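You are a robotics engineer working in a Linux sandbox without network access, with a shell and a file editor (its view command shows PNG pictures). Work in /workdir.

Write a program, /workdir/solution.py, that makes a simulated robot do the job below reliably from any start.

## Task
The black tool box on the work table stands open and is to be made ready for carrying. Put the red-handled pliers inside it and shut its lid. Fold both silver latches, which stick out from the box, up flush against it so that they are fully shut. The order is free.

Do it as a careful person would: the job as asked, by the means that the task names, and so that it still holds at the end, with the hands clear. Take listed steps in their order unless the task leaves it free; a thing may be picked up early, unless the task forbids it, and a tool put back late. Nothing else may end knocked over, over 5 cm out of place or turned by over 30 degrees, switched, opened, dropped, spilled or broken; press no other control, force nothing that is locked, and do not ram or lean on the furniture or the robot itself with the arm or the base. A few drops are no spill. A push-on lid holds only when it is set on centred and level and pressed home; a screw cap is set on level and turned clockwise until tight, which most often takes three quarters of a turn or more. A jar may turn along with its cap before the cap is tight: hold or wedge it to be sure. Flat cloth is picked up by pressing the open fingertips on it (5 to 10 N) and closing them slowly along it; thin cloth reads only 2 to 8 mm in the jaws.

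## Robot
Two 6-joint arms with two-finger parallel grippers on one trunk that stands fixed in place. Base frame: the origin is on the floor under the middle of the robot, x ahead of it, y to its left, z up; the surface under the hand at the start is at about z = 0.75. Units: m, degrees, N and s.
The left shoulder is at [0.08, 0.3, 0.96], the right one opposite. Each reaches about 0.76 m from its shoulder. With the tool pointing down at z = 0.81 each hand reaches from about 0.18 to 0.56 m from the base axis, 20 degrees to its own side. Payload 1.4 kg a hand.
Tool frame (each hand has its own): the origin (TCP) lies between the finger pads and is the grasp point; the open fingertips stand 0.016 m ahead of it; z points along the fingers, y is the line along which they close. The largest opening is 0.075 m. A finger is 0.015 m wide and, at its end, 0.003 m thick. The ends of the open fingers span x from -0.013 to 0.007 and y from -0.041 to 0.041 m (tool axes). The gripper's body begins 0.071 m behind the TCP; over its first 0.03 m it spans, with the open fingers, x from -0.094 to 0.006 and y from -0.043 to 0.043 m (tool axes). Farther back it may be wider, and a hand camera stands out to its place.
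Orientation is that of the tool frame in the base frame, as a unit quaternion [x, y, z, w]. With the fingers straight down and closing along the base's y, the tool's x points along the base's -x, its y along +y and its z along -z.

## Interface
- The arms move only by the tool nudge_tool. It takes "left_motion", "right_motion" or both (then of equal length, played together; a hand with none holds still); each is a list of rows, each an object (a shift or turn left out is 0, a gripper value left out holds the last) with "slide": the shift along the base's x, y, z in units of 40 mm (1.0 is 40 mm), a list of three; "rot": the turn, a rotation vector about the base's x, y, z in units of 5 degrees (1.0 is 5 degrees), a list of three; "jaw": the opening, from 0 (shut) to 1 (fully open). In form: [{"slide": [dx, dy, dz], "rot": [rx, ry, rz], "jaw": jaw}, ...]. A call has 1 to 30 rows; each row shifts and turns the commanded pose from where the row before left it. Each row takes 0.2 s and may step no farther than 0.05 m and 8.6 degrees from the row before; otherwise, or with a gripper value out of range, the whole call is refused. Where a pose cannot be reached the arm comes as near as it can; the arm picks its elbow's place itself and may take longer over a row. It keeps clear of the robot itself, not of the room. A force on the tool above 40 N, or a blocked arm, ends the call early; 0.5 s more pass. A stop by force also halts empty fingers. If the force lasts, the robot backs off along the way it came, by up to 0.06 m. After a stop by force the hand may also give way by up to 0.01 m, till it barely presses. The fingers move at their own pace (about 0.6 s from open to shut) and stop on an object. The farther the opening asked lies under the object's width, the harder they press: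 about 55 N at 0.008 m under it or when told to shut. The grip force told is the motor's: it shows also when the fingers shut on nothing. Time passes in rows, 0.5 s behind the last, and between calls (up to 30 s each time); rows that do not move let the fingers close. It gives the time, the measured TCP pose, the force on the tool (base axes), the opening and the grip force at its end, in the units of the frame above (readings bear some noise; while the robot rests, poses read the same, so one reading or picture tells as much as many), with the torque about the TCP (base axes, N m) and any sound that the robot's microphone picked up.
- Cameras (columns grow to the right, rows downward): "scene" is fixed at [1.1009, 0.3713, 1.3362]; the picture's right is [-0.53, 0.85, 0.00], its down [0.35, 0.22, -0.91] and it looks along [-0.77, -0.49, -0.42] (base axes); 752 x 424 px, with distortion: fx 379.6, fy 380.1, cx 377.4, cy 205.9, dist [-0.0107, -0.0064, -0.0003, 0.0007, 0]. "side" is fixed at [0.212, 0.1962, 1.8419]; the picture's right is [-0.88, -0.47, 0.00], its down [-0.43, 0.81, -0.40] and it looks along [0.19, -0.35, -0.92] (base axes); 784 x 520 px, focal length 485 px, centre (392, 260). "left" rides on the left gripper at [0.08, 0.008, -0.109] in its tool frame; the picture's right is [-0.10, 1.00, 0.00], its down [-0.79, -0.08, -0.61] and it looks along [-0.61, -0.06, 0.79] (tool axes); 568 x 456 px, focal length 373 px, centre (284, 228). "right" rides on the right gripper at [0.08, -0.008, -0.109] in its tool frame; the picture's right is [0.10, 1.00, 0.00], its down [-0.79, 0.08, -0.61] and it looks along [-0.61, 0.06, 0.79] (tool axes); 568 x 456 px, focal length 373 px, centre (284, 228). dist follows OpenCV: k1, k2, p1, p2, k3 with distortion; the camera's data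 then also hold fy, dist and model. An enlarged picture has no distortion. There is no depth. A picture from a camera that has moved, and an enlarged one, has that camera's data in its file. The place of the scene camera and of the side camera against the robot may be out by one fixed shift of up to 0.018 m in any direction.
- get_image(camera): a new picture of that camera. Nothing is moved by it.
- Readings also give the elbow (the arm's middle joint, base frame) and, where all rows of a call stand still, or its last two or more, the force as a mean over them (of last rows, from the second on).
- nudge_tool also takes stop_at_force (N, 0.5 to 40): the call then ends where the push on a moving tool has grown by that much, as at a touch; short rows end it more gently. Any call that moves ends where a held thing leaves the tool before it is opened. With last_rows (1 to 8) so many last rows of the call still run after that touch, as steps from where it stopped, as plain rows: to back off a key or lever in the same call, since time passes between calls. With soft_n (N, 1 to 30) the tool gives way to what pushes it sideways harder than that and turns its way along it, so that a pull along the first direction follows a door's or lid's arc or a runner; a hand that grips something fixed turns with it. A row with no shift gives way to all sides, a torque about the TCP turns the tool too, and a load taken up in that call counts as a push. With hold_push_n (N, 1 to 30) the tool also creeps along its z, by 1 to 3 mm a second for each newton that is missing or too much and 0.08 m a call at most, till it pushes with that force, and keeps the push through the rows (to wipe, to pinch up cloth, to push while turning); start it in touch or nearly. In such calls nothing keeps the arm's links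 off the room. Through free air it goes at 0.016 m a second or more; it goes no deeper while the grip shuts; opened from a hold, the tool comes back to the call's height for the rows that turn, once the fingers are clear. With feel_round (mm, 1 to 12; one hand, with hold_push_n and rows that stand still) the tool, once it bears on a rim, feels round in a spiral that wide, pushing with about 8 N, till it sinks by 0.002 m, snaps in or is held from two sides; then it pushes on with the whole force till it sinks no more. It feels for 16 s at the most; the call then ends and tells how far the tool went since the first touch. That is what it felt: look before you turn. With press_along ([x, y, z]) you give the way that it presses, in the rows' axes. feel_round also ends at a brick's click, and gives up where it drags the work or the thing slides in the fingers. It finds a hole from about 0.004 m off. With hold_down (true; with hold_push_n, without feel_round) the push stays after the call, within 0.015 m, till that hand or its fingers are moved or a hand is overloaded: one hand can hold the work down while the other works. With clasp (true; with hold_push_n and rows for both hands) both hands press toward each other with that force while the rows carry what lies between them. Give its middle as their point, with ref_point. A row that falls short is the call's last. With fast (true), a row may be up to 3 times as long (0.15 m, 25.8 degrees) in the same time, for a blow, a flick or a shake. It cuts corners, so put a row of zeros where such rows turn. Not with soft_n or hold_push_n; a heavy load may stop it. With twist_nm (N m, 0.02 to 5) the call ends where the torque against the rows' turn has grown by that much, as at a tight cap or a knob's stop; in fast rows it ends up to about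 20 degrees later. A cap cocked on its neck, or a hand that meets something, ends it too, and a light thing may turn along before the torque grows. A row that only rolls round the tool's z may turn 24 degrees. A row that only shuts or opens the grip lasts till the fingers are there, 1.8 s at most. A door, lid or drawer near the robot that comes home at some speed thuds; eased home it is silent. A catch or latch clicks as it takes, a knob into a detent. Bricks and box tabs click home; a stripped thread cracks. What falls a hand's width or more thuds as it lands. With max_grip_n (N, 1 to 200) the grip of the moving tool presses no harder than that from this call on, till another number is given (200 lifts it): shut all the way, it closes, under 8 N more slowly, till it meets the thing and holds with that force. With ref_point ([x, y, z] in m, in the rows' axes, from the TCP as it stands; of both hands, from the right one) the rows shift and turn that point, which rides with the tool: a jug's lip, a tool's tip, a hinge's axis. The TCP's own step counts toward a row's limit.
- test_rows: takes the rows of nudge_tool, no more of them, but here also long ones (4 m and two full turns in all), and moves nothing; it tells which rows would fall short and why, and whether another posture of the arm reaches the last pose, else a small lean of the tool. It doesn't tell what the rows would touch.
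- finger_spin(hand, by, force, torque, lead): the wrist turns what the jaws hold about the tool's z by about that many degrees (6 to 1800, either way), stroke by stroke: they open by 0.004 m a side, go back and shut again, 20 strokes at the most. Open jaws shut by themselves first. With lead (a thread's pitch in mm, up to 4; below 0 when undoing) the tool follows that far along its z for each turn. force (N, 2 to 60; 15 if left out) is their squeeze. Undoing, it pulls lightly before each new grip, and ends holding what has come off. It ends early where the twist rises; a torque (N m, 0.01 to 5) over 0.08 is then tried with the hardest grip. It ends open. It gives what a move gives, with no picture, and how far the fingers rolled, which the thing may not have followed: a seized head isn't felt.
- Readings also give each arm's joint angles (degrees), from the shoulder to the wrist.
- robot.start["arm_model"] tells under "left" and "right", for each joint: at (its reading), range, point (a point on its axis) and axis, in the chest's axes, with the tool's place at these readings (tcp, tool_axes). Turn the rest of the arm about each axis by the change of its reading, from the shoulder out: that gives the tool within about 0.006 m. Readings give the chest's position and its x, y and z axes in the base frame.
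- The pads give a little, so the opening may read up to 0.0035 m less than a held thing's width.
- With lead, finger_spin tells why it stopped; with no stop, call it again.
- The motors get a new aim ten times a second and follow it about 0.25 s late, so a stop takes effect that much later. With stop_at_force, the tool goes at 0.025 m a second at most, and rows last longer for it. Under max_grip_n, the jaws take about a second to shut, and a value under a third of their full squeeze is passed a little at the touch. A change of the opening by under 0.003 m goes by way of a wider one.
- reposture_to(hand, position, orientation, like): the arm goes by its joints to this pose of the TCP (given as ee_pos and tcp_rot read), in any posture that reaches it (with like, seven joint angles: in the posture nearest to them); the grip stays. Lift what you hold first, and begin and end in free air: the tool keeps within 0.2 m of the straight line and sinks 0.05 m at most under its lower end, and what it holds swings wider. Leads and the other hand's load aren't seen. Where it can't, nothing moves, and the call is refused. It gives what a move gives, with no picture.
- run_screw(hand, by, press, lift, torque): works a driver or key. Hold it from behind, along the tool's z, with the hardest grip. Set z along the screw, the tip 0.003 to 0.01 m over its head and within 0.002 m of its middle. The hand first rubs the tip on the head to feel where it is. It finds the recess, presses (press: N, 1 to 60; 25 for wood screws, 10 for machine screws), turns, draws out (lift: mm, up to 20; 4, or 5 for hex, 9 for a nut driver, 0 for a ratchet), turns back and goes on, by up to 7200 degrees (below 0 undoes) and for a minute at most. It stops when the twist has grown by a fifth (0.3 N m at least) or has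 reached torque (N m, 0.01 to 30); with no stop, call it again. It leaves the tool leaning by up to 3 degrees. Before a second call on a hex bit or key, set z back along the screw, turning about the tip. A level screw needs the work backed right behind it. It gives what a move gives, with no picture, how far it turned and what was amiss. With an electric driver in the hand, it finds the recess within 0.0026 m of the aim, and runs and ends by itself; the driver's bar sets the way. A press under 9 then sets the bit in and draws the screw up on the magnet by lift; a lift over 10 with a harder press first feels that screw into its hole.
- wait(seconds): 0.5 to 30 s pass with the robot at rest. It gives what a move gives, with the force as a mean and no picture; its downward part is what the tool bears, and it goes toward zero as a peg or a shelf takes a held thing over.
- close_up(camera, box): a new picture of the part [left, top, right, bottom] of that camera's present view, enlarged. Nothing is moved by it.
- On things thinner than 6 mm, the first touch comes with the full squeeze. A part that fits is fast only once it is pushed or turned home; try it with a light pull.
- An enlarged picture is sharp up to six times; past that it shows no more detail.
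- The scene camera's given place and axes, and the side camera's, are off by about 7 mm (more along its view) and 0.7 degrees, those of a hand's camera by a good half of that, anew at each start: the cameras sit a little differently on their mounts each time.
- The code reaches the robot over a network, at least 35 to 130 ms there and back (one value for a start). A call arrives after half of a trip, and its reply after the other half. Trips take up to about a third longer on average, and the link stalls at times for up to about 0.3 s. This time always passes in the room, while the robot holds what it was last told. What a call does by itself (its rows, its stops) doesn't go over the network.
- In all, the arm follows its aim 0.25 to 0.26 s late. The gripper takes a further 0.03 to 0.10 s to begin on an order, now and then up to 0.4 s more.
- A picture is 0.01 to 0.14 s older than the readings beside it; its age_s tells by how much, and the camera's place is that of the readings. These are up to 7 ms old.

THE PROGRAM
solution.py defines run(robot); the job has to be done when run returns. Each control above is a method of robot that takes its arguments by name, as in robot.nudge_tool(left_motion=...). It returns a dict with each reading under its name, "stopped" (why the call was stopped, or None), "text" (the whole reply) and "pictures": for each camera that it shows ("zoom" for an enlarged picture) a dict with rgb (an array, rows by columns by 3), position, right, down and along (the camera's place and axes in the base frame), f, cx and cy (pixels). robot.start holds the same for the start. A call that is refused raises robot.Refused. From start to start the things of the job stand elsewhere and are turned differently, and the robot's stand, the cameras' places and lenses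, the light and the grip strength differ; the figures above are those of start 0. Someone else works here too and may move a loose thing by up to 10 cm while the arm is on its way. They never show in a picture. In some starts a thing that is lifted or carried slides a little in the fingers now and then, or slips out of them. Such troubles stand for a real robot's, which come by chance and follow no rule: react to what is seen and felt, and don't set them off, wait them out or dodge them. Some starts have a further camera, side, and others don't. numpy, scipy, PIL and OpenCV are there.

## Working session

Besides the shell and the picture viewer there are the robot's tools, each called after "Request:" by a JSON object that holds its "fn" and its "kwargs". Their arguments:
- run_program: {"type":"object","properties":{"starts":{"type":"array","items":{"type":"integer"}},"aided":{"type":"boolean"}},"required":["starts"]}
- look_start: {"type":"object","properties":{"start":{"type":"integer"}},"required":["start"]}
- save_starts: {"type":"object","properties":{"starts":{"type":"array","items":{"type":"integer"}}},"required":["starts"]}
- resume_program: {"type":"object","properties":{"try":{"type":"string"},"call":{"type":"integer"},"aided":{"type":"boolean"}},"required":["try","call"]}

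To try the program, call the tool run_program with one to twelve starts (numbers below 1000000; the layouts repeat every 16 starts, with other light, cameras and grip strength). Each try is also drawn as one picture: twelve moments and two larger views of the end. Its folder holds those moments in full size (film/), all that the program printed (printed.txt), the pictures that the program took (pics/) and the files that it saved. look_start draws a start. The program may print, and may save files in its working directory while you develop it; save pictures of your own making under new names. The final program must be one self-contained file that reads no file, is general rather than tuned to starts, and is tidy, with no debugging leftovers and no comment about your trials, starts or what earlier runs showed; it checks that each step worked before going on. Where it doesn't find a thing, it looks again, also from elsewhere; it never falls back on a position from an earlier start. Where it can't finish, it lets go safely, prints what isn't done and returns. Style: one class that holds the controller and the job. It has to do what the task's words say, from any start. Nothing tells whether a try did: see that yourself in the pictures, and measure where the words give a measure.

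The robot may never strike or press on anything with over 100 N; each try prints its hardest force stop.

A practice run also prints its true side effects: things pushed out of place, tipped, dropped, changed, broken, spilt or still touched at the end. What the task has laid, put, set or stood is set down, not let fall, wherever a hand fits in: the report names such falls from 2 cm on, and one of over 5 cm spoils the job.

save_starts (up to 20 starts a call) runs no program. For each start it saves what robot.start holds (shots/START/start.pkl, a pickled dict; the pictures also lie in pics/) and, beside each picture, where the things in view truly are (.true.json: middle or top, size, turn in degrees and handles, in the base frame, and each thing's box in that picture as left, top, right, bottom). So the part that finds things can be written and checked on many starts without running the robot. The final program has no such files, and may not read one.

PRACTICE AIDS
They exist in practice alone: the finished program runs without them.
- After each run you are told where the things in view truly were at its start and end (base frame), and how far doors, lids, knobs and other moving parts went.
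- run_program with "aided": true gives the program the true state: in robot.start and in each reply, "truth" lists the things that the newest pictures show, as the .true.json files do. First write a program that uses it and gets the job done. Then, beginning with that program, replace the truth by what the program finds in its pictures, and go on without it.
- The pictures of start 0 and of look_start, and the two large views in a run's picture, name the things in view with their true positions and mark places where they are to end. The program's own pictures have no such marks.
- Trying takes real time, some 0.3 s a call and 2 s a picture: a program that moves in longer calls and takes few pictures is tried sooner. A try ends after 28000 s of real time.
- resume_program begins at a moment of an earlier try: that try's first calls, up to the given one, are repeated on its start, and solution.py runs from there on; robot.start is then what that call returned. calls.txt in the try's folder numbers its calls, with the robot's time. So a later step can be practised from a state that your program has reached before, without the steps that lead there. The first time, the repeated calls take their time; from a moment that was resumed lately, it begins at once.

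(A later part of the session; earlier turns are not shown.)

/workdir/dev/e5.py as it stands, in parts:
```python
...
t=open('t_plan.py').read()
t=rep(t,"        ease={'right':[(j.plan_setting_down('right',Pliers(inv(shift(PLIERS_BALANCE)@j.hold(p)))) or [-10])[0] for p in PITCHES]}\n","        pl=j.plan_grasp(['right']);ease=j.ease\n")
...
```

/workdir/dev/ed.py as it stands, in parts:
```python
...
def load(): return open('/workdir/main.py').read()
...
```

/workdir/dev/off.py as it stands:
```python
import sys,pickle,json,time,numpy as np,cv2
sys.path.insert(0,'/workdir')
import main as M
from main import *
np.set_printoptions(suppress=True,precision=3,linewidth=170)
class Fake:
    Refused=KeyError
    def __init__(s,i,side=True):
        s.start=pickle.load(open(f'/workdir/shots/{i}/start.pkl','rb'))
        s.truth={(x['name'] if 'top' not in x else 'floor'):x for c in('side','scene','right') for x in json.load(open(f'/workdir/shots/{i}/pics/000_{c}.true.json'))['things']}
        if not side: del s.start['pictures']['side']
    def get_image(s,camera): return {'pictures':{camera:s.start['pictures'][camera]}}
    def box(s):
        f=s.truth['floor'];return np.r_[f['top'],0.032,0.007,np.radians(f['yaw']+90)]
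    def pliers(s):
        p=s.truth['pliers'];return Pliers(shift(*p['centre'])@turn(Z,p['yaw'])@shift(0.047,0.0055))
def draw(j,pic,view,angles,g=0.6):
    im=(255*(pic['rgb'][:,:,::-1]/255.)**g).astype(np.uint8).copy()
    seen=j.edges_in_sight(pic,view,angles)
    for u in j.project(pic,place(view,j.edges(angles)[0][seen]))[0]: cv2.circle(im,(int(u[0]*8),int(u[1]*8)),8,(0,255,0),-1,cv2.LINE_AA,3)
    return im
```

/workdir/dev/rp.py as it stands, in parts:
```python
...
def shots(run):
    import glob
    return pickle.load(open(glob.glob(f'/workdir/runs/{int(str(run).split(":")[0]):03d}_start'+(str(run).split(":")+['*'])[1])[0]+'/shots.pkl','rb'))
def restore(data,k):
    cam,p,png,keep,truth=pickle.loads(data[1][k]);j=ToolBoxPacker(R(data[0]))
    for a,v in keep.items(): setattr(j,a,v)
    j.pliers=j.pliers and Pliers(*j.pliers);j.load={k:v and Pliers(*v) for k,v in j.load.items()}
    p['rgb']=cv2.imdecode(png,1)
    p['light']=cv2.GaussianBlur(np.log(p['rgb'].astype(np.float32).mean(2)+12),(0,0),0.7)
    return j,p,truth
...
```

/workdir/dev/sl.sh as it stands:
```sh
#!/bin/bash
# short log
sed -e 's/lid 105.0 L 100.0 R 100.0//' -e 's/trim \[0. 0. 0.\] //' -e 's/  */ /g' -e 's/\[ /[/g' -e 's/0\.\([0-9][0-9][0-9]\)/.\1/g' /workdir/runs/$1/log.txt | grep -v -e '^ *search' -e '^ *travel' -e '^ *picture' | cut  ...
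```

```bash
cd /workdir && sed -n 1200,1505p main.py
```

```text
    def note_obstacle(self, side):
        """Marks the thing that holds the hand up, on the side that the torque points to, and gives up this go."""
        torque = self.reading[side + "_ft_torque"]
        along, across = np.array([-torque[Y], torque[X], 0]) @ self.pliers.pose[:3, :2]
        if abs(across) > 0.5 * abs(along):
            heading, distance = 90 * np.sign(across), self.jaw[side] / 2 + 0.008
        else:
            heading, distance = 180 * (along < 0), 0.05
        x, y = (inv(self.pliers.pose) @ self.tool(side))[:2, 3]
        self.obstacles.append(self.pliers.pose @ shift(x, y, -PLIERS_MIDDLE) @ turn(Z, heading)
                              @ shift(distance + OBSTACLE[X], 0, OBSTACLE[Z]))
        raise RuntimeError("something lies too close beside the pliers")

    def tug(self, side):
        """Slides the pinched pliers to where they lie most freely: off an obstacle, else toward or away from the box."""
        way, lengths = (self.box[:3, 3] - self.pliers.middle) * (1, 1, 0), np.linspace(-0.06, 0.12, 10)
        for frame in self.obstacles:
            if distances(self.pliers.middle, frame, OBSTACLE) < 0.07:
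                way, lengths = -frame[:3, X], np.linspace(0.04, 0.06, 3)
        slides = shift(*(lengths[:, None] * way / norm(way)).T)
        raised = place(slides, self.pliers.points()) + (0, 0, CLUTTER)
        free = np.min([distances(raised, frame, half) for frame, half, name in zip(*self.solids()) if name != "table"], 0)
        joints, room = self.inverse(side, slides @ self.tool(side))
        fits = (room > 2) & (self.clearance(side, joints, PINCH, self.solids(), ("table",)) > 0.005)
        slide = slides[np.argmax(free.mean(1) + free.min(1) + fits)]
        self.move(side, shift(z=0.003) @ slide @ self.tool(side), pace=0.008)
        self.pliers = self.pliers.moved(slide)
        self.release(side)
        self.back_off(side)

    def lift_out(self, side):
        """Lifts the pliers, after drawing them sideways if something stands over them."""
        def build(x, y, slant_x, slant_y):
            heights, drawn = np.array([0.012, 0.012, 0.05, 0.1, 0.15, 0.2]), np.array([0, 1, 1, 1, 1, 1])
            paths = shift(x * drawn + slant_x * heights, y * drawn + slant_y * heights, heights) @ self.tool(side)
            return paths, 10 * np.hypot(x, y) + 0.5 * np.hypot(slant_x, slant_y)

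        bounds = ((-0.1, 0.1), (-0.1, 0.1), (-0.6, 0.6), (-0.6, 0.6))
        plan = self.search(build, bounds, (side,), HELD, ("table",), load=self.load[side], least=-0.01)
        if not plan:
            raise RuntimeError("the pliers cannot be lifted from there")
        self.way_up = plan[2]
        self.move(side, self.way_up, pace=0.015)

    def holds(self, side):
        """Whether the hand still has the pliers; if not, they are taken to lie under it."""
        if self.load[side] is not None and self.reading[side + "_grip_width"] < 0.008:
            self.pliers, self.load[side] = self.lying_below(side), None
        return self.load[side] is not None

    def lying_below(self, side):
        """The held pliers, as they would lie on the table right under the hand."""
        pose = self.tool(side) @ self.load[side].pose
        heading = np.degrees(np.arctan2(pose[Y, X], pose[X, X]))
        return Pliers(shift(*pose[:2, 3], self.table + PLIERS_MIDDLE) @ turn(Z, heading))

    def set_down(self, side):
        """Carries the pliers over the box, lowers them till they rest on its floor and lets go."""
        self.find_box()
        plan = self.plan_setting_down(side, self.load[side])
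        if not plan:
            raise RuntimeError("there is no way to set the pliers down in the box")
        path, box = plan[2], self.box
        self.travel(side, path[0], pace=0.025)
        if not self.observe(self.take_picture(side)):
            self.find_box()
        if not self.holds(side) or norm((self.box - box)[:3, 3]) > 0.025:
            raise RuntimeError("the pliers have slipped or the box has moved")
        path = self.box @ inv(box) @ path
        self.settle(side, path[0], within=0.004)
        self.move(side, path[1:-1], pace=0.012)
        self.let_go(side, path[-2])
        self.move(side, path[-3::-1], pace=0.02)

    def let_go(self, side, pose):
        """Lowers the pliers from the pose till they bear on what is under them, and opens the fingers a little."""
        self.touch_down(side, pose, 0.075, give=0.018)
        self.pliers, self.load[side] = self.lying_below(side), None
        self.release(side)

    def stow_pliers(self):
        """One go at the pliers; True once they are seen to lie in the box."""
        side = next((side for side in SIDES if self.holds(side)), None)
        if side is None:
            self.find_pliers()
            if self.in_box(self.pliers):
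                return True
            side = self.pick_up()
        if side:
            self.set_down(side)
        return False

    # ------------------------------------------------------------------ shutting the lid

    def lid_stages(self, angles):
        """The angles of all parts while the lid goes through these."""
        return np.where(np.arange(4) == LID, np.array(angles)[:, None], self.angles)

    def plan_lowering(self, angle, sides):
        """The best way to take the lid's edge between the open fingers and lower it: (merit, side, path) or None."""
        spots = np.array([(-0.055, LENGTH, -90), (-0.075, LENGTH, -90)] + [(-DEPTH, y, 0) for y in (0.165, 0.055, -0.055, -0.165)]
                         + [(-0.075, -LENGTH, 90), (-0.055, -LENGTH, 90)])
        share, half = np.r_[0, np.linspace(0, 1, 11), 1, 1], (LID_TOP - HINGE[Z]) / 2
        overlap = np.interp(angle * (1 - share), (0, 20, WIDE_OPEN[LID]), (0.028, 0.04, 0.045))
        before, after = np.r_[overlap[0] + 0.033, np.zeros(13)], np.r_[np.zeros(12), 0.04, 0.075]

        def build(spot, first_skew, last_skew, first_dip, last_dip, flip):
            x, y, facing = np.moveaxis(spots[spot.astype(int)], -1, 0)
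            skew, dip = first_skew + share * (last_skew - first_skew), first_dip + share * (last_dip - first_dip)
            slope = np.radians(dip)
            deep = overlap + OPEN / 2 * abs(np.sin(slope))
            under = -half * np.cos(slope)
            over = np.maximum(np.tan(slope), 0) * (deep + half * np.sin(slope)) - under
            centre = np.where(share < 0.85, (under + over) / 2, under + OPEN / 2)
            angles = angle + share * (np.degrees(0.009 / (HINGE[X] - x)) - angle)
            paths = (self.box @ self.part_pose(LID, angles) @ shift(x, y, HINGE[Z] + half) @ turn(Z, facing + skew)
                     @ shift(-after) @ turn(Y, 90 + dip) @ shift(-centre, 0, deep - before)
                     @ turn(Z, 90 * np.sign(flip)) @ FINGERTIP)
            return paths, 0.006 * (abs(first_skew) + abs(last_skew)) + 0.015 * (abs(first_dip) + last_dip) + 5 * (x + DEPTH)

        bounds = ((0, len(spots) - 0.01), (-35, 35), (-35, 35), (-25, 15), (0, 20), (-1, 1))
        touch = [()] + [("lid", "lid side")] * 9 + [("lid", "lid side", "body")] * 4
        return self.search(build, bounds, sides, touch=touch, angles=self.lid_stages(angle + share * (3 - angle)))

    def plan_drawing(self, angle):
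        """The best way to pinch a side wall of the lid and draw it to the other hand: (merit, side, path) or None."""
        share = np.r_[0, np.linspace(0, 1, 6), 1]
        angles = angle + share * (HANDOVER - angle)

        def build(end, x, first_dip, last_dip, flip):
            paths = (self.box @ self.part_pose(LID, angles) @ shift(x, np.sign(end) * (LENGTH - WALL / 2), HINGE[Z])
                     @ turn(Y, first_dip + share * (last_dip - first_dip)) @ shift(z=np.r_[-0.025, np.full(6, 0.026), -0.04])
                     @ turn(Z, 180 * (flip > 0)) @ FINGERTIP)
            return paths, 0.01 * abs(first_dip) + 0.015 * abs(last_dip - first_dip) + 8 * (x + DEPTH)

        bounds = ((-1, 1), (-0.075, -0.01), (-30, 30), (-30, 40), (-1, 1))
        sides = [side for side in SIDES if self.plan_lowering(HANDOVER, [other(side)])]
        return self.search(build, bounds, sides, PINCH, ("lid side",), self.lid_stages(angles))

    def aim_at_box(self, side, path):
        """Looks at the box from near the path's start and moves the path by what that has shown."""
        box = self.box
        self.park(other(side))
        self.sight_box(side, path[0])
        change = inv(box) @ self.box
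        if norm(change[:3, 3]) > 0.025 or change[X, X] < 0.997:
            raise RuntimeError("the box is not where it was")
        return self.box @ inv(box) @ path

    def shut_lid(self):
        """One go at the lid; True once it is seen to be shut."""
        angle = self.angles[LID]
        if angle < 2.5:
            return True
        lowering = self.plan_lowering(angle, self.free_hands)
        awkward = not (lowering and lowering[0] > 1.5 or self.drawn) and angle > HANDOVER + 15
        drawing = self.plan_drawing(angle) if awkward else None
        if not (lowering or drawing):
            raise RuntimeError("no hand can get at the lid")
        _, side, path = drawing or lowering
        path = self.aim_at_box(side, path)
        if abs(self.angles[LID] - angle) < 3:
            self.travel(side, path[0], PINCH if drawing else OPEN)
            self.settle(side, path[0])
            self.move(side, path[1], pace=0.012)
            (self.draw_lid if drawing else self.lower_lid)(side, path)
        return False

    def draw_lid(self, side, path):
        """Pinches the lid's wall, lightly so that it can pivot between the pads, draws it over and keeps holding it."""
        if self.grip(side, 0.0, force=12) < WALL / 2:
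            raise RuntimeError("the lid's wall was not caught")
        self.move(side, path[2:-1], pace=0.008)
        self.drawn[side], self.angles[LID] = path, HANDOVER
        self.box_may_have_slid(0.004)
        self.find_box(lid_moved=True)

    def leave_lid(self, side, put_back=False):
        """Lets go of the drawn lid: where it is, or after putting it back where it stood open."""
        path = self.drawn.pop(side)
        if put_back and self.reading[side + "_grip_width"] > WALL / 2:
            path = path[::-1]
            self.move(side, path[2:-1], pace=0.008)
            self.angles[LID] = WIDE_OPEN[LID]
        self.grip(side, PINCH)
        self.move(side, path[-1], pace=0.012)
        self.back_off(side)
        self.park(side)

    def lower_lid(self, side, path):
        """Lowers the lid, whose edge is between the open fingers, and slides them out from under it."""
        if self.drawn:
            self.leave_lid(other(side))
        self.trim[side] = np.zeros(3)
        self.move(side, path[2:8], pace=0.012)
        self.move(side, path[8:-2], pace=0.006)
        self.angles[LID] = 0.0
        self.move(side, path[-2:], pace=0.004)
        self.box_may_have_slid(0.004)
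        self.find_box(lid_moved=True)
        self.check_part(side, LID)

    def check_part(self, side, part):
        """Measures how far the lid or a latch stands open, with that hand's camera and the fixed ones."""
        self.back_off(side)
        pictures = [self.sight_box(side)] + [self.take_picture(camera) for camera in self.fixed_cameras]
        self.angles[part] = self.measure_angle(part, pictures)[0]

    # ------------------------------------------------------------------ folding the latches

    def plan_folding(self, part):
        """The best hand and way for the shut fingers to get under a latch and wipe it up."""
        x, z = np.transpose(LATCH_TRACK)
        track = self.box @ shift(x, LATCH_PIVOTS[part - LEFT_LATCH][Y], z)

        def build(heading, tilt, roll):
            cost = 0.012 * abs(heading) + 0.025 * abs(tilt - 72) + 0.012 * abs(abs(roll) - 90)
            return track @ leaning(heading, tilt) @ turn(Z, roll) @ FINGERTIP, cost

        plan = self.search(build, ((-60, 60), (48, 85), (-125, 125)), jaw=0.0, touch=(PART_NAMES[part],))
        if not plan:
            raise RuntimeError(f"no hand can get at the {PART_NAMES[part]}")
        return plan[1:]

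    def fold_latch(self, part):
        """One go at a latch, pushed on till it clicks; True once it is seen to be shut."""
        side, path = self.plan_folding(part)
        path = self.aim_at_box(side, path)
        self.travel(side, path[0], 0.0)
        self.move(side, path[1], pace=0.02)
        self.settle(side, path[1])
        pushes = [shift(*(depth * self.box[:3, X])) @ path[-3] for depth in np.linspace(0.004, 0.032, 8)]
        for leg in (path[2:-2], *pushes):
            self.move(side, leg, pace=0.008)
            clicked = "click" in self.reading["text"]
            if clicked:
                break
        self.angles[part] = 0.0
        self.move(side, path[-1], pace=0.015)
        self.box_may_have_slid(0.003)
        self.check_part(side, part)
        if self.angles[part] < (20 if clicked else 6):
            self.angles[part] = 0.0
        return self.angles[part] == 0

    # ------------------------------------------------------------------ the job

    def get_ready(self):
        for side in SIDES:
            if self.tool(side)[Z, 3] < TABLE + 0.18:
                self.move(side, shift(-0.06, 0, 0.09) @ self.tool(side))
            self.park(side)
        self.find_box()
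        return True

    def draw_back(self, put_down=False):
        """Takes the hands clear. Held pliers stay in the hand, or else are put down where they came from."""
        for side in [*self.free_hands, *self.drawn]:
            try:
                if side in self.drawn:
                    self.leave_lid(side, put_back=True)
                if not self.holds(side) and self.jaw[side] == 0:
                    self.release(side)
                self.back_off(side)
                if self.holds(side) and put_down:
                    self.travel(side, self.way_up[-1], pace=0.025)
                    self.move(side, self.way_up[::-1], pace=0.015)
                    self.let_go(side, self.way_up[0])
                    self.back_off(side)
                if not self.holds(side):
                    self.park(side)
            except RuntimeError as trouble:
                print(f"While drawing back: {trouble}.")

    def achieve(self, step, *arguments):
        """Repeats a step till it has worked; after a mishap the hands draw clear and the box is looked at anew."""
        mishap = False
        for _ in range(9):
            try:
                if mishap and self.box_found:
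                    self.draw_back()
                    self.box_may_have_slid(0.005)
                    self.find_box(lid_moved=True)
                mishap = False
                if step(*arguments):
                    return True
            except RuntimeError as trouble:
                print(f"Trying again: {trouble}.")
                mishap = True
        return False

    def run(self):
        stowed = self.achieve(self.get_ready) and self.achieve(self.stow_pliers)
        shut = stowed and self.achieve(self.shut_lid)
        done = {"the pliers are not in the box": stowed, "the lid is not shut": shut}
        for part in (RIGHT_LATCH, LEFT_LATCH):
            done[f"the {PART_NAMES[part]} is not shut"] = shut and self.achieve(self.fold_latch, part)
        self.draw_back(put_down=True)
        if all(done.values()):
            print("Done: the pliers are in the box, and its lid and both latches are shut.")
        else:
            print("Not done: " + "; ".join(lack for lack, met in done.items() if not met) + ".")


def run(robot):
    ToolBoxPacker(robot).run()
```

```bash
cd /workdir && cat dev/log.py && cat dev/rp.py && cat dev/ed.py && ls dev runs | head -150
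```

```text
# ---- development logging
import pickle, time, traceback
NO_SIDE = @NOSIDE@
_log = open('log.txt', 'w')
def L(*a): print(*a, file=_log, flush=True)
np.set_printoptions(suppress=True, precision=3, linewidth=200)
class Dev(ToolBoxPacker):
    shots = []; depth = 0; truth = {}
    def note(self, r):
        for x in r.get('truth', []): self.truth[x['name'] if 'top' not in x else 'floor'] = x
    def tr(self):
        t = self.truth
        if not t: return ''
        return f"lid {t['tool box lid']['now']} L {t['left catch']['now']} R {t['right catch']['now']} box {t['tool box']['centre']} pl {t.get('pliers',{}).get('centre')} {t.get('pliers',{}).get('yaw')} tilt {t.get('pliers',{}).get('tilt')}"
    def play(self, side, rows, **o):
        aim = self.aim[side]
        try: super().play(side, rows, **o)
        finally:
            r = self.reading; self.note(r); d = to_vector(inv(shift(*aim[:3, 3])) @ self.read_pose(side) @ inv(inv(shift(*aim[:3, 3])) @ aim))
            tip = (inv(self.box) @ self.tool(side) @ inv(FINGERTIP))[:3, 3]
            extra = [l for l in r['text'].split('\n') if 'heard' in l or 'reach' in l]
            L('  ' * self.depth + f"{side[0]} t{r['time_s']} n{len(rows)} tip {tip} err {np.round(d[:3]*1000)} {np.round(np.degrees(d[3:]),1)} trim {np.round(self.trim[side]*1000)} F {r[side+'_force']} T {r[side+'_ft_torque']} w {r[side+'_grip_width']}", r['stopped'] or '', extra or '', '|', self.tr())
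    def take_picture(self, camera):
        p = super().take_picture(camera)
        keep = {k: getattr(self, k) for k in ('state', 'covariance', 'angles', 'box_found', 'pliers', 'load', 'jaw', 'last_look', 'obstacles')}
        keep['pliers'] = self.pliers and tuple(self.pliers); keep['load'] = {k: v and tuple(v) for k, v in self.load.items()}
        keep['reading'] = {k: v for k, v in self.reading.items() if k != 'pictures'}
        self.shots.append(pickle.dumps((camera, {k: v for k, v in p.items() if k not in ('rgb', 'light')}, cv2.imencode('.png', p['rgb'])[1], keep, self.truth)))
        L('  ' * self.depth + f'picture #{len(self.shots)-1} {camera}')
        return p
    def observe(self, picture, anywhere=False):
        f = super().observe(picture, anywhere)
        L('  ' * self.depth + f"observe {picture['name']} {anywhere}", f and f"q {f['fitted'].sum()/f['expected'].sum():.2f} n {f['expected'].round()} ang {f['angles'].round(1)}", 'box', self.state[0, :3], np.degrees(self.state[0, 3:]).round(1), np.degrees(self.joint_errors(picture['name'])).round(1) if picture['name'] in SIDES else '')
        return f
    def spot_pliers(self, picture, near=None, raised=0.0):
        m = super().spot_pliers(picture, near, raised)
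        L('  ' * self.depth + f"spot {picture['name']} score {m.score:.2f} shown {m.shown:.2f} at {m.middle} {np.degrees(np.arctan2(m.pose[1,0],m.pose[0,0])):.1f} spread {m.spread:.0f} raised {raised:.3f}")
        return m
    def measure_angle(self, part, pictures):
        m = super().measure_angle(part, pictures)
        L('  ' * self.depth + f"angle {PART_NAMES[part]} {m[0]} {m[1].round().astype(int).tolist()}")
        return m
    def search(self, *a, **k):
        p = super().search(*a, **k)
        L('  ' * self.depth + 'search', p and (round(float(p[0]), 2), p[1], np.degrees(self.inverse(p[1], p[2][[0, -1]])[0]).round().tolist()))
        return p
def _wrap(name):
    inner = getattr(ToolBoxPacker, name)
    def outer(self, *a, **k):
        L('  ' * self.depth + name, [x for x in a if isinstance(x, (str, int))]); self.depth += 1
        try: return inner(self, *a, **k)
        except RuntimeError as e: L('  ' * self.depth + '!!', e); raise
        finally: self.depth -= 1
    setattr(Dev, name, outer)
for _n in 'restate_aim sink note_obstacle travel back_off settle touch_down find_box sight_box find_pliers inspect_pliers pick_up seize tug lift_out aim_at_box set_down let_go stow_pliers shut_lid draw_lid leave_lid lower_lid fold_latch check_part draw_back'.split():
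    if hasattr(ToolBoxPacker, _n): _wrap(_n)
def run(robot):
    if NO_SIDE: robot.start['pictures'].pop('side', None)
    j = Dev(robot); j.note(robot.start)
    try: j.run()
    except Exception: L(traceback.format_exc()); print(traceback.format_exc()[-600:])
    pickle.dump(({k: v for k, v in robot.start.items()}, j.shots), open('shots.pkl', 'wb'))
    print('t', j.reading['time_s'], 'cpu', round(time.process_time()))
import sys,pickle,time,numpy as np,cv2
sys.path.insert(0,'/workdir')
from main import *
from off import draw
class R:
    Refused=KeyError
    def __init__(s,start): s.start=start
def shots(run):
    import glob
    return pickle.load(open(glob.glob(f'/workdir/runs/{int(str(run).split(":")[0]):03d}_start'+(str(run).split(":")+['*'])[1])[0]+'/shots.pkl','rb'))
def restore(data,k):
    cam,p,png,keep,truth=pickle.loads(data[1][k]);j=ToolBoxPacker(R(data[0]))
    for a,v in keep.items(): setattr(j,a,v)
    j.pliers=j.pliers and Pliers(*j.pliers);j.load={k:v and Pliers(*v) for k,v in j.load.items()}
    p['rgb']=cv2.imdecode(png,1)
    p['light']=cv2.GaussianBlur(np.log(p['rgb'].astype(np.float32).mean(2)+12),(0,0),0.7)
    return j,p,truth
def montage(ims,cols,out):
    H=max(i.shape[0] for i in ims);W=max(i.shape[1] for i in ims);o=[]
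    for i in ims:
        c=np.zeros((H,W,3),np.uint8);c[:i.shape[0],:i.shape[1]]=i;o.append(c)
    while len(o)%cols:o.append(o[0]*0)
    cv2.imwrite(out,np.vstack([np.hstack(o[k:k+cols]) for k in range(0,len(o),cols)]),[cv2.IMWRITE_JPEG_QUALITY,88])
if __name__=='__main__':
    d=shots(sys.argv[1]);ims=[]
    for k in map(int,sys.argv[3:]):
        j,p,t=restore(d,k)
        im=draw(j,p,inv(j.camera_pose(p))@j.box,j.angles) if j.box_found else p['rgb'][:,:,::-1].copy()
        if 'b' in sys.argv[2]:
            P=np.array([(0.17,y,z) for y in np.arange(-.44,.44,.01) for z in(0.8,0.87)])
            u,ok=j.project(p,place(inv(j.camera_pose(p)),P))
            for a in u[ok]: cv2.circle(im,(int(a[0]),int(a[1])),1,(255,0,255),-1)
        cv2.putText(im,f"#{k} {p['name']}",(4,16),0,0.5,(0,255,255),1);ims.append(im)
    montage(ims,int(sys.argv[2][0]),'/workdir/v/a.jpg')
import re
def method(s,name,new):
    """replace method `name` (with decorators) by text new"""
    m=re.search(r'(    @\w+\n)*    def '+name+r'\(.*?(?=\n    @|\n    def |\n    # ---|\n\ndef )',s,re.S)
    assert m,name
    return s[:m.start()]+(new.strip('\n')+'\n' if new else '')+s[m.end()+(0 if new else 1):]
def rep(s,a,b):
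    assert s.count(a)==1,(s.count(a),a)
    return s.replace(a,b)
def load(): return open('/workdir/main.py').read()
def save(s): open('/workdir/main.py','w').write(s)
dev:
b1.py
base.py
bx.sh
cal1.py
cam1.pkl
dims.pkl
e10.py
e11.py
e12.py
e13.py
e14.py
e15.py
e16.py
e17.py
e18.py
e19.py
e2.py
e20.py
e21.py
e22.py
e23.py
e3.py
e4.py
e5.py
e6.py
e7.py
e8.py
e9.py
ed.py
fitdims.py
fits7.pkl
fits_13_104.pkl
fits_13_106.pkl
fits_13_107.pkl
fits_15_102.pkl
fits_15_108.pkl
fits_15_111.pkl
fits_19_208.pkl
fits_19_209.pkl
fits_19_210.pkl
fits_19_211.pkl
fits_19_212.pkl
fits_19_213.pkl
fits_19_214.pkl
fits_19_215.pkl
grip.py
handfit.py
kin.py
log.py
main_v12.py
main_v13.py
main_v16.py
main_v18.py
mkres.py
o1.txt
o2.txt
off.py
rp.py
sl.sh
sum.sh
t.py
t1.py
t10.py
t11.py
t12.py
t13.py
t14.py
t17.py
t18.py
t19.py
t2.py
t20.py
t21.py
t22.py
t23.py
t24.py
t25.py
t26.py
t27.py
t28.py
t29.py
t3.py
t4.py
t5.py
t6.py
t7.py
t8.py
t9.py
t_box.py
t_pl.py
t_plan.py

runs:
002_start1
003_start1
004_start1
007_start1
008_start0
009_start0
010_start0
010_start2
011_start1
011_start4
011_start6
011_start7
012_start12
012_start3
012_start5
012_start8
013_start102
013_start104
013_start105
013_start106
013_start107
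013_start109
014_start102
014_start105
015_start102
015_start108
015_start110
015_start111
016_start110
017_start110
018_start110
019_start208
019_start209
019_start210
019_start211
019_start212
019_start213
019_start214
019_start215
020_start210
020_start216
020_start217
020_start218
020_start219
021_start210
022_start210
023_start210
024_start208
024_start210
024_start216
024_start220
024_start221
024_start222
024_start223
025_start220
025_start224
```

```bash
cd /workdir && dev/sl.sh 027_start242 170 | head -70
```

```text
l t1.4 n4 tip [0.34 0.3 .195] err [-1. -0. -4.] [0. 0.9 -0.1] F [1.4, -0.5, -2.3] T [-0.01, -0.03, 0.02] w .075 | box [.621, .069, 0.82] pl [.334, -.149, .758] -129.0 til
 l t3.7 n9 tip [.289 .458 .235] err [2. -0. -0.] [-0.1 0.7 -0.4] F [3.9, 1.3, 3.5] T [0.03, 0.06, 0.01] w .075 | box [.621, .069, 0.82] pl [.334, -.149, .758] -129.0 tilt
r t5.1 n4 tip [.345 -.298 0.2 ] err [3. 0. -1.] [0. -0.1 -0. ] F [3.5, 0.6, 0.7] T [-0.01, -0.03, -0.01] w .075 | box [.621, .069, 0.82] pl [.334, -.149, .758] -129.0 til
 r t7.6 n9 tip [.288 -.458 .236] err [1. 1. 1.] [0.5 0.3 1. ] F [6.0, -1.9, 3.9] T [0.0, 0.03, 0.08] w .075 | box [.621, .069, 0.82] pl [.334, -.149, .758] -129.0 tilt 1
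find_box []
 observe side True q 0.89 n [1871. 1975. 108. 89.] ang [0. 105. 98.1 98. ] box [.621 .072 .768] [1.8 -0.4 -44.6] 
 observe scene False q 0.85 n [1961. 2040. 80. 78.] ang [0. 105. 96.6 96.4] box [.625 .073 .768] [1.8 -0.4 -44.7] 
stow_pliers []
 find_pliers []
 spot side score 0.84 shown 0.97 at [.341 -.155 .767] -128.7 spread 0 raised .000
 inspect_pliers ['right']
 r t17.8 n15 tip [-.063 -.433 .179] err [2. -2. 1.] [-0.3 -0.3 0.1] F [2.1, -1.4, 2.2] T [-0.06, 0.02, 0.07] w .075 | box [.621, .069, 0.82] pl [.334, -.149, .758] -129.0
 observe right False None box [.625 .073 .768] [1.8 -0.4 -44.7] [0. 0. 0. 0. 0. 0.]
 spot right score 0.88 shown 1.00 at [.368 -.153 .767] -131.4 spread 2 raised .000
 pick_up []
 sight_box ['right']
 r t52.2 n19 tip [.027 -.261 .195] err [-2. -2. 1.] [0. 0.3 -0.4] F [0.9, -1.5, 1.4] T [0.04, 0.17, 0.01] w .075 | box [.621, .069, 0.82] pl [.334, -.149, .758] -129.0 ti
 observe right False None box [.625 .073 .768] [1.8 -0.4 -44.7] [0. 0. 0. 0. 0. 0.]
 find_box []
 observe side False q 0.87 n [1872. 1975. 108. 89.] ang [0. 105. 97.7 97.7] box [.625 .073 .768] [1.8 -0.4 -44.6] 
 observe scene False q 0.86 n [1958. 2040. 80. 78.] ang [0. 105. 96.5 96.6] box [.625 .073 .768] [1.8 -0.4 -44.6] 
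 r t58.5 n3 tip [.065 -.276 .217] err [1. 1. -1.] [-0.2 0.8 -0.3] F [4.4, 2.9, 0.9] T [-0.01, 0.09, -0.05] w .075 | box [.621, .069, 0.82] pl [.334, -.149, .758] -129.0 t
 observe right False q 0.68 n [1189. 796. 7. 0.] ang [0. 105. 89.8 100. ] box [.607 .054 .761] [2.2 -0.5 -48.6] [0.1 1.1 2.1 5.5 0.8 1.1]
 inspect_pliers ['right']
 r t62.1 n9 tip [.017 -.418 .149] err [2. 1. 2.] [-0.4 -0.7 -0. ] F [-0.1, 0.8, 0.3] T [-0.02, -0.01, -0.05] w .075 | box [.621, .069, 0.82] pl [.334, -.149, .758] -129.0
 observe right False None box [.607 .054 .761] [2.2 -0.5 -48.6] [0.1 1.1 2.1 5.5 0.8 1.1]
 spot right score 0.92 shown 0.94 at [.307 -0.17 .759] -132.5 spread 0 raised .000
 seize ['right']
 r t67.1 n6 tip [-.028 -.369 .138] err [1. -2. 1.] [-0.2 0.4 -0.2] F [3.6, 0.3, 0.1] T [-0.02, 0.1, 0.06] w .075 | box [.621, .069, 0.82] pl [.334, -.149, .758] -129.0 ti
 r t68.3 n3 tip [-.028 -.368 .101] err [2. -0. 5.] [0.3 -0.6 -0. ] F [0.3, -1.3, 2.7] T [0.01, 0.06, 0.04] w .075 | box [.621, .069, 0.82] pl [.334, -.149, .758] -129.0 t
 sink ['right']
 r t69.0 n1 tip [-.027 -.366 .093] err [3. 0. 3.] [0.2 -0.4 -0.1] F [0.9, -0.2, 1.6] T [0.0, 0.01, 0.02] w .075 | box [.621, .069, 0.82] pl [.334, -.149, .758] -129.0 til
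 r t69.8 n1 tip [-.028 -.366 .083] err [3. 0. 5.] [0.2 -0.5 -0.2] F [0.6, -0.8, 2.6] T [-0.05, 0.1, 0.01] w .075 | box [.621, .069, 0.82] pl [.334, -.149, .758] -129.0 ti
 r t70.5 n1 tip [-.029 -.368 .072] err [2. 0. 5.] [0.2 -0.4 -0.2] F [1.0, -1.3, 2.5] T [-0.05, 0.06, 0.04] w .075 | box [.621, .069, 0.82] pl [.334, -.149, .758] -129.0 t
 r t71.3 n1 tip [-.029 -.369 .061] err [3. 0. 4.] [0.2 -0.5 -0. ] F [0.4, -1.0, 2.9] T [-0.02, 0.03, 0.08] w .075 | box [.621, .069, 0.82] pl [.334, -.149, .758] -129.0 t
 spot right score 0.93 shown 0.92 at [.308 -.152 .759] -133.3 spread 0 raised .000
 settle ['right']
 r t73.4 n3 tip [-.051 -.378 .054] err [-0. -1. -0.] [-0.5 0.5 0.2] trim [-9. 6. -3.] F [5.7, 1.0, -1.5] T [0.0, 0.0, 0.08] w .075 | box [.621, .069, 0.82] pl [.334, -.14
 r t74.2 n1 tip [-.046 -.373 .057] err [-1. 0. 0.] [-0.3 -0.2 0.2] trim [-2. 3. -1.] F [-3.1, -1.2, 0.1] T [-0.02, 0.0, -0.04] w .075 | box [.621, .069, 0.82] pl [.334, -
 r t75.0 n1 tip [-.043 -.372 .058] err [-1. 0. 1.] [-0.3 -0.4 -0.1] trim [0. 1. -0.] F [-3.5, -0.4, 0.2] T [0.0, 0.0, -0.06] w .075 | box [.621, .069, 0.82] pl [.334, -.1
 sink ['right']
 r t75.7 n1 tip [-.041 -.369 .048] err [3. 1. 4.] [-0.1 -0.9 -0.1] trim [0. 1. -0.] F [-0.4, -0.2, 3.2] T [-0.02, 0.04, -0.06] w .075 | box [.621, .069, 0.82] pl [.334, -
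 r t76.5 n1 tip [-.042 -0.37 .035] err [3. 1. 4.] [-0.2 -0.7 -0.1] trim [0. 1. -0.] F [-1.4, 0.8, 4.0] T [-0.08, 0.08, -0.04] w .075 | box [.621, .069, 0.82] pl [.334, -.
 r t77.2 n1 tip [-.042 -.371 .022] err [2. 1. 4.] [-0.2 -0.7 -0.1] trim [0. 1. -0.] F [-0.7, 1.3, 2.7] T [-0.08, 0.06, -0.03] w .075 | box [.621, .069, 0.82] pl [.334, -.
 touch_down ['right']
 r t78.0 n1 tip [-.042 -.371 .018] err [2. 1. 4.] [-0.2 -0.7 -0.1] trim [0. 1. -0.] F [0.4, 0.2, 1.7] T [-0.06, 0.02, -0.06] w .075 | box [.621, .069, 0.82] pl [.334, -.1
 r t78.8 n1 tip [-.042 -.371 .014] err [2. 1. 4.] [-0.3 -0.5 -0.1] trim [0. 1. -0.] F [-0.4, 1.2, 2.5] T [-0.03, 0.02, -0.03] w .075 | box [.621, .069, 0.82] pl [.334, -.
 r t79.6 n1 tip [-.042 -0.37 0.01 ] err [3. 1. 4.] [-0.3 -0.5 -0.1] trim [0. 1. -0.] F [0.2, 1.4, 3.3] T [-0.05, 0.05, -0.05] w .075 | box [.621, .069, 0.82] pl [.334, -.
 r t80.3 n1 tip [-.042 -0.37 .008] err [3. 1. 6.] [-0.2 -0.7 -0.1] trim [0. 1. -0.] F [-2.9, -1.2, 7.2] T [-0.18, 0.1, -0.11] w .0749 | box [.621, .069, 0.82] pl [.334, -
 r t81.1 n1 tip [-.042 -0.37 .007] err [3. 1. 9.] [-0.2 -0.7 -0.1] trim [0. 1. -0.] F [-3.9, -0.9, 14.5] T [-0.38, 0.24, -0.15] w .0747 | box [.621, .069, 0.82] pl [.334,
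 spot right score 0.86 shown 1.00 at [.306 -.152 .759] -133.5 spread 0 raised .000
 spot right score 0.86 shown 1.00 at [.307 -.151 .759] -133.5 spread 1 raised .000
 r t84.3 n4 tip [-.042 -.372 .028] err [-2. -2. -4.] [-0.4 0.6 0. ] trim [0. 1. -0.] F [-0.6, -0.5, -2.6] T [0.05, -0.05, 0.02] w .075 | box [.621, .069, 0.82] pl [.334, 
 settle ['right']
 r t85.5 n3 tip [-.046 -0.35 .038] err [1. -1. 1.] [0.1 -0.7 0.4] trim [6. 9. 4.] F [-3.4, -2.3, 0.6] T [0.05, -0.06, 0.06] w .075 | box [.621, .069, 0.82] pl [.334, -.14
 r t86.3 n1 tip [-.047 -.357 .035] err [1. 2. 0.] [-0.2 -0.2 0.1] trim [0. 3. 1.] F [2.9, 1.1, -0.7] T [-0.02, 0.07, -0.02] w .075 | box [.621, .069, 0.82] pl [.334, -.14
 r t87.0 n1 tip [-.046 -.361 .033] err [0. 1. -1.] [-0.6 0.2 0.1] trim [-1. -0. 0.] F [2.5, 2.3, -0.6] T [-0.05, 0.05, -0.04] w .075 | box [.621, .069, 0.82] pl [.334, -.
 sink ['right']
 r t87.8 n1 tip [-.045 -.358 0.03 ] err [3. 2. 4.] [0.2 -0.8 0.1] trim [-1. -0. 0.] F [-1.1, 0.8, 3.9] T [-0.05, 0.02, -0.07] w .075 | box [.621, .069, 0.82] pl [.334, -.
 r t88.5 n1 tip [-.045 -0.36 .021] err [2. 1. 3.] [0.1 -0.5 -0.1] trim [-1. -0. 0.] F [-1.1, -0.4, 2.0] T [-0.06, 0.04, -0.04] w .075 | box [.621, .069, 0.82] pl [.334, -
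 touch_down ['right']
 r t89.3 n1 tip [-.044 -0.36 .017] err [3. 0. 2.] [0. -0.5 -0.1] trim [-1. -0. 0.] F [-0.4, 0.2, 2.0] T [-0.06, 0.02, -0.03] w .075 | box [.621, .069, 0.82] pl [.334, -.1
 r t90.1 n1 tip [-.045 -0.36 .014] err [2. 0. 3.] [0. -0.5 -0.1] trim [-1. -0. 0.] F [-0.3, 1.4, 1.1] T [-0.03, 0.05, -0.02] w .075 | box [.621, .069, 0.82] pl [.334, -.1
 r t90.9 n1 tip [-.045 -.361 .009] err [2. 0. 2.] [0.1 -0.5 -0.1] trim [-1. -0. 0.] F [-1.6, 2.1, 1.1] T [-0.06, 0.04, -0.05] w .075 | box [.621, .069, 0.82] pl [.334, -.
 r t91.6 n1 tip [-.044 -.361 .008] err [2. 0. 5.] [0.1 -0.5 -0.1] trim [-1. -0. 0.] F [-3.7, -0.9, 6.5] T [-0.18, 0.03, -0.1] w .0749 | box [.621, .069, 0.82] pl [.334, -
 r t92.4 n1 tip [-.044 -.361 .007] err [2. -0. 9.] [0.1 -0.5 -0.1] trim [-1. -0. 0.] F [-5.6, -1.6, 13.0] T [-0.41, 0.16, -0.15] w .0747 | box [.621, .069, 0.82] pl [.334
 spot right score 0.86 shown 0.98 at [.306 -.151 .759] -133.6 spread 0 raised .000
 spot right score 0.86 shown 0.98 at [.306 -.151 .759] -133.5 spread 1 raised .000
 r t95.9 n4 tip [-0.04 -.358 .007] err [7. -1. 9.] [-0.3 -1.6 -0.6] trim [-1. -0. 0.] F [-3.6, -1.8, 10.7] T [-0.36, 0.17, -0.1] w .0484 | box [.621, .069, 0.82] pl [.341
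 lift_out ['right']
```

```bash
cd /workdir/dev && export OMP_NUM_THREADS=1 OPENBLAS_NUM_THREADS=1 && cat > t30.py <<'E'
import glob,pickle,numpy as np,sys
np.set_printoptions(suppress=True,precision=1,linewidth=200)
rows=[]
for f in sorted(glob.glob('/workdir/runs/02[4-9]_start*/shots.pkl'),key=lambda f:int(f.split('start')[1].split('/')[0])%16):
    d=pickle.load(open(f,'rb'))
    cam,p,png,keep,truth=pickle.loads(d[1][-1])
    s=keep['state'];n=int(f.split('start')[1].split('/')[0])
    print(n%16,n,len(d[1]),np.degrees(s[1]),np.degrees(s[2]),(s[0,:2]-truth['tool box']['centre'][:2])*1000)
E
python t30.py; cat t20.py | head -50
```

```text
0 240 26 [ 0.6 -0.2 -0.8  4.2  0.5  0.2] [ 0.2 -1.7  1.2  1.6  0.9  1.5] [-13.2   7.7]
0 224 31 [ 0.7  1.2 -0.7  2.9 -0.9 -0.1] [ 1.4 -1.1  1.5 -0.   1.3  2. ] [-7.7 11. ]
0 208 26 [ 0.2  1.3 -2.3  4.4  0.5 -0.2] [ 0.7 -1.8  1.8  0.8  1.2  2.1] [-11.    6.9]
1 241 26 [ 1.9  0.8 -1.6  1.9  0.2 -4.8] [ 1.4 -0.3  1.1 -3.3  1.1  3.5] [ 3.5 17.9]
1 225 20 [ 0.6  1.4 -1.8  2.8 -0.6 -6. ] [ 0.4 -0.1  0.2 -2.   1.   2.6] [1.9 7.1]
2 242 44 [-0.7 -1.6  0.5  2.7 -0.6  2.2] [-1.4  1.6  0.5  6.5 -1.5  0.2] [-14.4   1.4]
2 226 24 [-1.2 -0.5 -0.8  3.1 -0.6  3.1] [-2.3  0.9 -0.5  9.3 -2.9 -2.6] [-19.8   3.2]
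2 226 33 [-0.7 -0.3 -0.9  3.8 -1.1  3.4] [-2.   1.7 -1.9  9.9 -2.6 -2.2] [-19.5   5.7]
2 210 37 [-1.4 -1.6  0.7  3.1 -0.4  3.4] [-1.7  1.3  0.7  7.4 -2.6 -1. ] [-20.9  -3.9]
2 226 51 [-1.7 -0.8 -0.3  4.4 -0.2  3. ] [-2.3 -0.3  0.2 10.3 -2.1 -0.6] [-26.6  -6.2]
3 243 26 [ 0.6 -0.7 -0.5  4.9 -0.6  0.5] [-0.  -0.6 -0.1  0.5 -1.6 -1.1] [-3.1  9.3]
3 227 31 [ 1.1  1.  -1.9  3.7 -0.2  0.1] [-0.2 -0.5  0.7 -0.6 -2.2 -0.9] [-3.1 13.9]
4 228 21 [-0.5 -1.8  0.5  0.5 -1.7  0.8] [-0.5 -0.7  2.6 -1.6 -2.  -1.6] [0.5 9.4]
5 229 21 [ 0.7 -0.2 -0.6  2.9 -0.7  0.2] [ 0.  -0.9  1.6 -2.7 -2.1 -1.7] [ 0.3 12.4]
6 230 27 [-0.7 -1.   1.1 -4.2  0.2 -2.6] [-0.4  0.1 -0.4 -1.2 -0.2 -4.7] [11.2  1.5]
6 230 24 [-0.3 -0.7  1.3 -4.2  1.  -2.2] [-0.6 -0.1 -1.4 -0.1 -0.4 -4.3] [10.2 -0.6]
7 231 33 [ 1.5 -0.8 -2.6  2.8  0.4  2.5] [ 0.7 -1.5  0.9 -5.1 -0.7 -0.2] [ 8.7 16.3]
8 216 30 [ 1.4 -0.3 -1.3  4.6  1.8  2.7] [-0.7 -1.9  2.2 -0.5 -3.9  4. ] [-13.   15.2]
8 232 22 [ 1.5  0.  -0.5  3.8  2.4  2.9] [-0.9 -1.5  2.5 -1.6 -3.   3.4] [-0.7 12. ]
9 233 33 [ 0.2 -0.2 -1.3  1.2 -1.8  0.6] [-0.8 -0.5  2.  -2.7 -1.1 -1.1] [ 9.5 11.6]
10 234 22 [-1.  -0.1 -1.4  1.3 -1.3  4.1] [-0.7 -0.7  0.3 -0.  -1.   5.2] [2.3 6.9]
11 235 22 [-1.7 -0.1 -1.1  0.4 -3.2  2.1] [-0.6  1.   1.4  0.9 -0.2  0.2] [-4.8  4.4]
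12 220 41 [-0.4  0.1  0.3 -0.4 -0.  -0.7] [-0.7  0.2 -0.9  0.6 -2.4  0. ] [-1.8 -0.4]
12 236 23 [ 0.5  0.7 -0.2 -0.4  0.1 -1. ] [-0.8 -0.1 -0.3 -0.1 -2.5 -1.1] [2.2 6. ]
12 220 22 [-0.1 -0.2  0.7 -0.1  0.1 -1. ] [-0.2  0.2 -1.2  0.4 -2.1 -0. ] [-1.7  3.6]
13 237 26 [-0.2 -0.3 -1.2  0.5 -1.3 -2.2] [ 0.2 -2.   1.  -3.2 -0.1 -1.5] [4.5 8.1]
13 221 26 [-0.1 -0.4 -1.1  2.  -1.6 -1.8] [ 0.3 -0.9  1.4 -3.9  0.1 -2.4] [7.3 8.4]
14 238 26 [-0.3 -0.6  0.2  1.6 -1.6  1.1] [ 0.2 -0.9  1.4 -1.5 -0.1 -0.6] [-2.5  6.1]
14 222 26 [ 0.3  0.9 -2.2  2.4 -1.   2.4] [ 0.4 -1.4  2.8 -2.6 -1.  -0.1] [-5.5  6.6]
15 239 26 [-0.3  0.9 -1.5  2.9  0.  -2.9] [-0.  -0.8  1.1  2.3 -0.1  0.4] [-9.8  4.2]
15 223 29 [ 0.3  0.3  0.   2.8 -0.5 -3.2] [ 0.3 -1.4  2.3  1.8 -0.1  0.5] [-8.8  5.2]
import sys,pickle,glob
from rp import *
np.set_printoptions(suppress=True,precision=1,linewidth=200)
out={}
for run in sys.argv[1:]:
    d=shots(run);rows=[]
    for k in range(len(d[1])):
        j,p,t=restore(d,k)
        if not j.box_found: continue
        f=j.observe(p)
        if f is None: continue
        rows.append(dict(k=k,name=p['name'],given=p['given'],joints=p.get('joints'),fit=f,truth=t,load=j.load.get(p['name']) is not None,read=j.read_pose(p['name']) if p['name'] in SIDES else None))
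        if len(rows)>45: break
    pickle.dump(rows,open(f'/workdir/dev/fits_{run.replace(":","_")}.pkl','wb'))
    print(run,len(rows))
print(t['tool box'],t.get('floor'))
```

```bash
cd /workdir/dev && cat t21.py t22.py t23.py | head -120; python - <<'E'
from rp import *
d=shots('27:242'); j,p,t=restore(d,5)
for k,v in t.items(): print(k,v)
E
```

```text
import sys,pickle,glob
from rp import *
from scipy.optimize import least_squares
np.set_printoptions(suppress=True,precision=1,linewidth=200)
for run in sys.argv[1:]:
    d=shots(run);j=ToolBoxPacker(R(d[0]));rows=pickle.load(open(f'fits_{run.replace(":","_")}.pkl','rb'))
    t=rows[0]['truth'];top=np.array(t['floor']['top']);c0=np.array(t['tool box']['centre'])
    print(run,top,t['tool box']['tilt'])
    for side in SIDES:
        for r in rows:
            if r['name']!=side or r['fit']['expected'].sum()<1400 or r['load']: continue
            tb=r['truth']['tool box']
            box=shift(*(top+np.array(tb['centre'])-c0))@shift(z=0.002)@turn(Z,tb['yaw']+90)@turn(X,1.8 if tb['tilt']>1 else 0)
            cam=box@inv(r['fit']['view']);tool=cam@inv(j.lens_mounts[side]);read=r['read']
            q=j.inverse(side,read)[0];dq=np.degrees(j.inverse(side,tool)[0]-q)
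            rv=np.degrees(to_vector(tool@inv(read))[3:])
            print(' ',side[0],r['k'],'q',np.degrees(q).round(),'dp',(tool-read)[:3,3]*1000,'rot',rv,'tool',rv@read[:3,:3],'dq',dq)
from rp import *
import re,glob
np.set_printoptions(suppress=True,precision=3,linewidth=200)
for run in ['19:210','19:215','19:214','19:208','15:111','19:213','19:209','19:211','19:212']:
    d=shots(run)
    L=open(glob.glob(f'/workdir/runs/0{run[:2]}_start{run[3:]}/log.txt')[0]).read().split('\n')
    ks=[]
    for i,l in enumerate(L):
        if l.strip().startswith('touch_down') and 'let_go' not in L[i-1]:
            for m in L[i+1:i+14]:
                if 'picture #' in m: ks.append(int(re.search(r'#(\d+)',m).group(1)));break
    if run=='19:210': ks=[7]
    for k in ks[:1]:
        j,p,t=restore(d,k);s=p['name']
        print(run,k,s,'read tip',(j.read_pose(s)@inv(FINGERTIP))[:3,3],'est tip',(j.tool(s)@inv(FINGERTIP))[:3,3],'est table',round(j.table,3),'pliers true',t['pliers']['centre'],'est',j.pliers.middle,'dq',np.degrees(j.joint_errors(s)).round(1))
import sys,pickle,glob
from rp import *
np.set_printoptions(suppress=True,precision=1,linewidth=200)
runs=[f[5:-4].replace('_',':') for f in sorted(glob.glob('fits_*.pkl'))]
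D={r:(shots(r)[0],pickle.load(open(f'fits_{r.replace(":","_")}.pkl','rb'))) for r in runs}
def ev(sig=(1,1,1.5,2,2,4),modes=(),walk=(0.1,0.2),verbose=False):
    first,later,fr,nll=[],[],[],0
    for r,(start,rows) in D.items():
        j=ToolBoxPacker(R(start));C=np.diag(np.radians(sig)**2)
        for m in modes: m=np.radians(m);C=C+np.outer(m,m)
        for a in(1,2): j.covariance[6*a:6*a+6,6*a:6*a+6]=C
        seen=set();pb=None;t=rows[0]['truth']
        j.state[0]=[*t['floor']['top'],0,0,np.radians(t['tool box']['yaw']+90)];j.state[0,2]=0.76;j.box_found=True
        pl=105
        for w in rows[:26]:
            p=dict(name=w['name'],given=w['given'],joints=w['joints']);n=p['name'];tb=w['truth']
            key=(tb['tool box lid']['now']>50,tb['left catch']['now']>50,tb['right catch']['now']>50)
            if pb is not None and key!=pb: j.box_may_have_slid(0.0035)
            pb=key
            if n in SIDES:
                mv=norm(p['joints']-j.last_look[n]);j.loosen(n+' arm',np.radians(np.full(6,walk[0]+walk[1]*np.sqrt(mv))));j.last_look[n]=p['joints']
                view,sl=j.predict(p,j.state);M=j.lens_mounts[n]
                e=((inv(view)@inv(M))[:3,3]-(inv(w['fit']['view'])@inv(M))[:3,3])*1000
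                noise=inv(w['fit']['information']/6+np.eye(6))+np.diag([0.001]*3+[0.002]*3)**2
                S=sl@j.covariance@sl.T+noise;s=to_vector(inv(view)@w['fit']['view']);m2=s@np.linalg.solve(S,s)
                nll+=min(m2,30)+np.linalg.slogdet(S)[1]
                if w['fit']['expected'].sum()>1200:
                    (later if n in seen else first).append(norm(e))
                    if verbose: print(r,n,w['k'],e,round(m2))
                seen.add(n)
            j.fuse(p,w['fit'])
            if n in SIDES: fr.append(norm((j.state[0,:2]-tb['tool box']['centre'][:2]))*1000)
    f=lambda a:f'{np.sqrt(np.mean(np.square(a))):.1f}/{np.percentile(a,90):.1f}/{np.max(a):.1f}'
    print(sig,modes,walk,'first',f(first),'later',f(later),'frame',f(fr),'nll',round(nll),flush=True)
    return nll
if __name__=='__main__':
    ev()
    for s in (2,3.5): ev(modes=[(0,s,-s,s,0,0)])
    ev(sig=(1,1.5,1.5,1.5,1.5,3),modes=[(0,3,-3,3,0,0)])
    ev(sig=(1,1,1,1,1,3),modes=[(0,3,-3,3,0,0)])
    ev(sig=(1,3,3,3,2,4))
    ev(sig=(1,1.5,1.5,1.5,1.5,3),modes=[(0,3,-3,3,0,0),(1.5,0,0,0,1.5,0)])
    ev(sig=(1,1.5,1.5,1.5,1.5,3),modes=[(0,3,-3,3,0,0)],walk=(0.1,0.4))
    ev(sig=(1,1.5,1.5,1.5,1.5,3),modes=[(0,3,-3,3,0,0)],walk=(0.05,0.1))
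pliers {'name': 'pliers', 'centre': [0.334, -0.149, 0.758], 'size': [0.173, 0.04, 0.016], 'yaw': -129.0, 'tilt': 1, 'foot_top_z': [0.748, 0.767], 'handles': [[0.365, -0.123, 0.757]]}
floor {'name': 'tool box', 'top': [0.622, 0.07, 0.76], 'size': [0.38, 0.188], 'yaw': -135.0}
tool box lid {'name': 'tool box lid', 'centre': [0.742, -0.059, 0.975], 'handles': [[0.736, -0.058, 1.09]], 'moves': 'turns', 'axis': [0.7, 0.71, 0.03], 'pivot': [0.696, -0.008, 0.879], 'now': 105.0, 'shut_open': [0.0, 105.0]}
left catch {'name': 'left catch', 'centre': [0.607, 0.236, 0.841], 'handles': [[0.589, 0.255, 0.835]], 'moves': 'turns', 'axis': [-0.7, -0.71, -0.03], 'pivot': [0.621, 0.222, 0.855], 'now': 100.0, 'shut_open': [0.0, 100.0]}
right catch {'name': 'right catch', 'centre': [0.452, 0.081, 0.835], 'handles': [[0.434, 0.099, 0.828]], 'moves': 'turns', 'axis': [-0.7, -0.71, -0.03], 'pivot': [0.466, 0.066, 0.848], 'now': 100.0, 'shut_open': [0.0, 100.0]}
screw {'name': 'screw', 'centre': [0.809, -0.233, 0.766], 'size': [0.011, 0.011, 0.026], 'yaw': 89.0, 'tilt': 83, 'foot_top_z': [0.759, 0.773]}
chair seat {'name': 'chair seat', 'centre': [0.538, -0.492, 0.79], 'size': [0.473, 0.519, 0.08], 'yaw': -135.0, 'tilt': 0, 'foot_top_z': [0.75, 0.83]}
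tool box {'name': 'tool box', 'centre': [0.621, 0.069, 0.82], 'size': [0.4, 0.223, 0.127], 'yaw': -135.0, 'tilt': 2, 'foot_top_z': [0.75, 0.89]}
screw tray {'name': 'screw tray', 'centre': [0.771, -0.207, 0.77], 'size': [0.124, 0.18, 0.04], 'yaw': -135.0, 'tilt': 0, 'foot_top_z': [0.75, 0.79]}
washer {'name': 'washer', 'centre': [0.794, -0.245, 0.763], 'size': [0.018, 0.018, 0.002], 'yaw': -95.0, 'tilt': 0, 'foot_top_z': [0.762, 0.763]}
rocking housing {'name': 'rocking housing', 'centre': [0.201, -0.816, 0.809], 'moves': 'turns', 'axis': [0.66, 0.75, 0.0], 'pivot': [0.204, -0.819, 0.779], 'now': -0.0, 'shut_open': [0.0, 12.0]}
```

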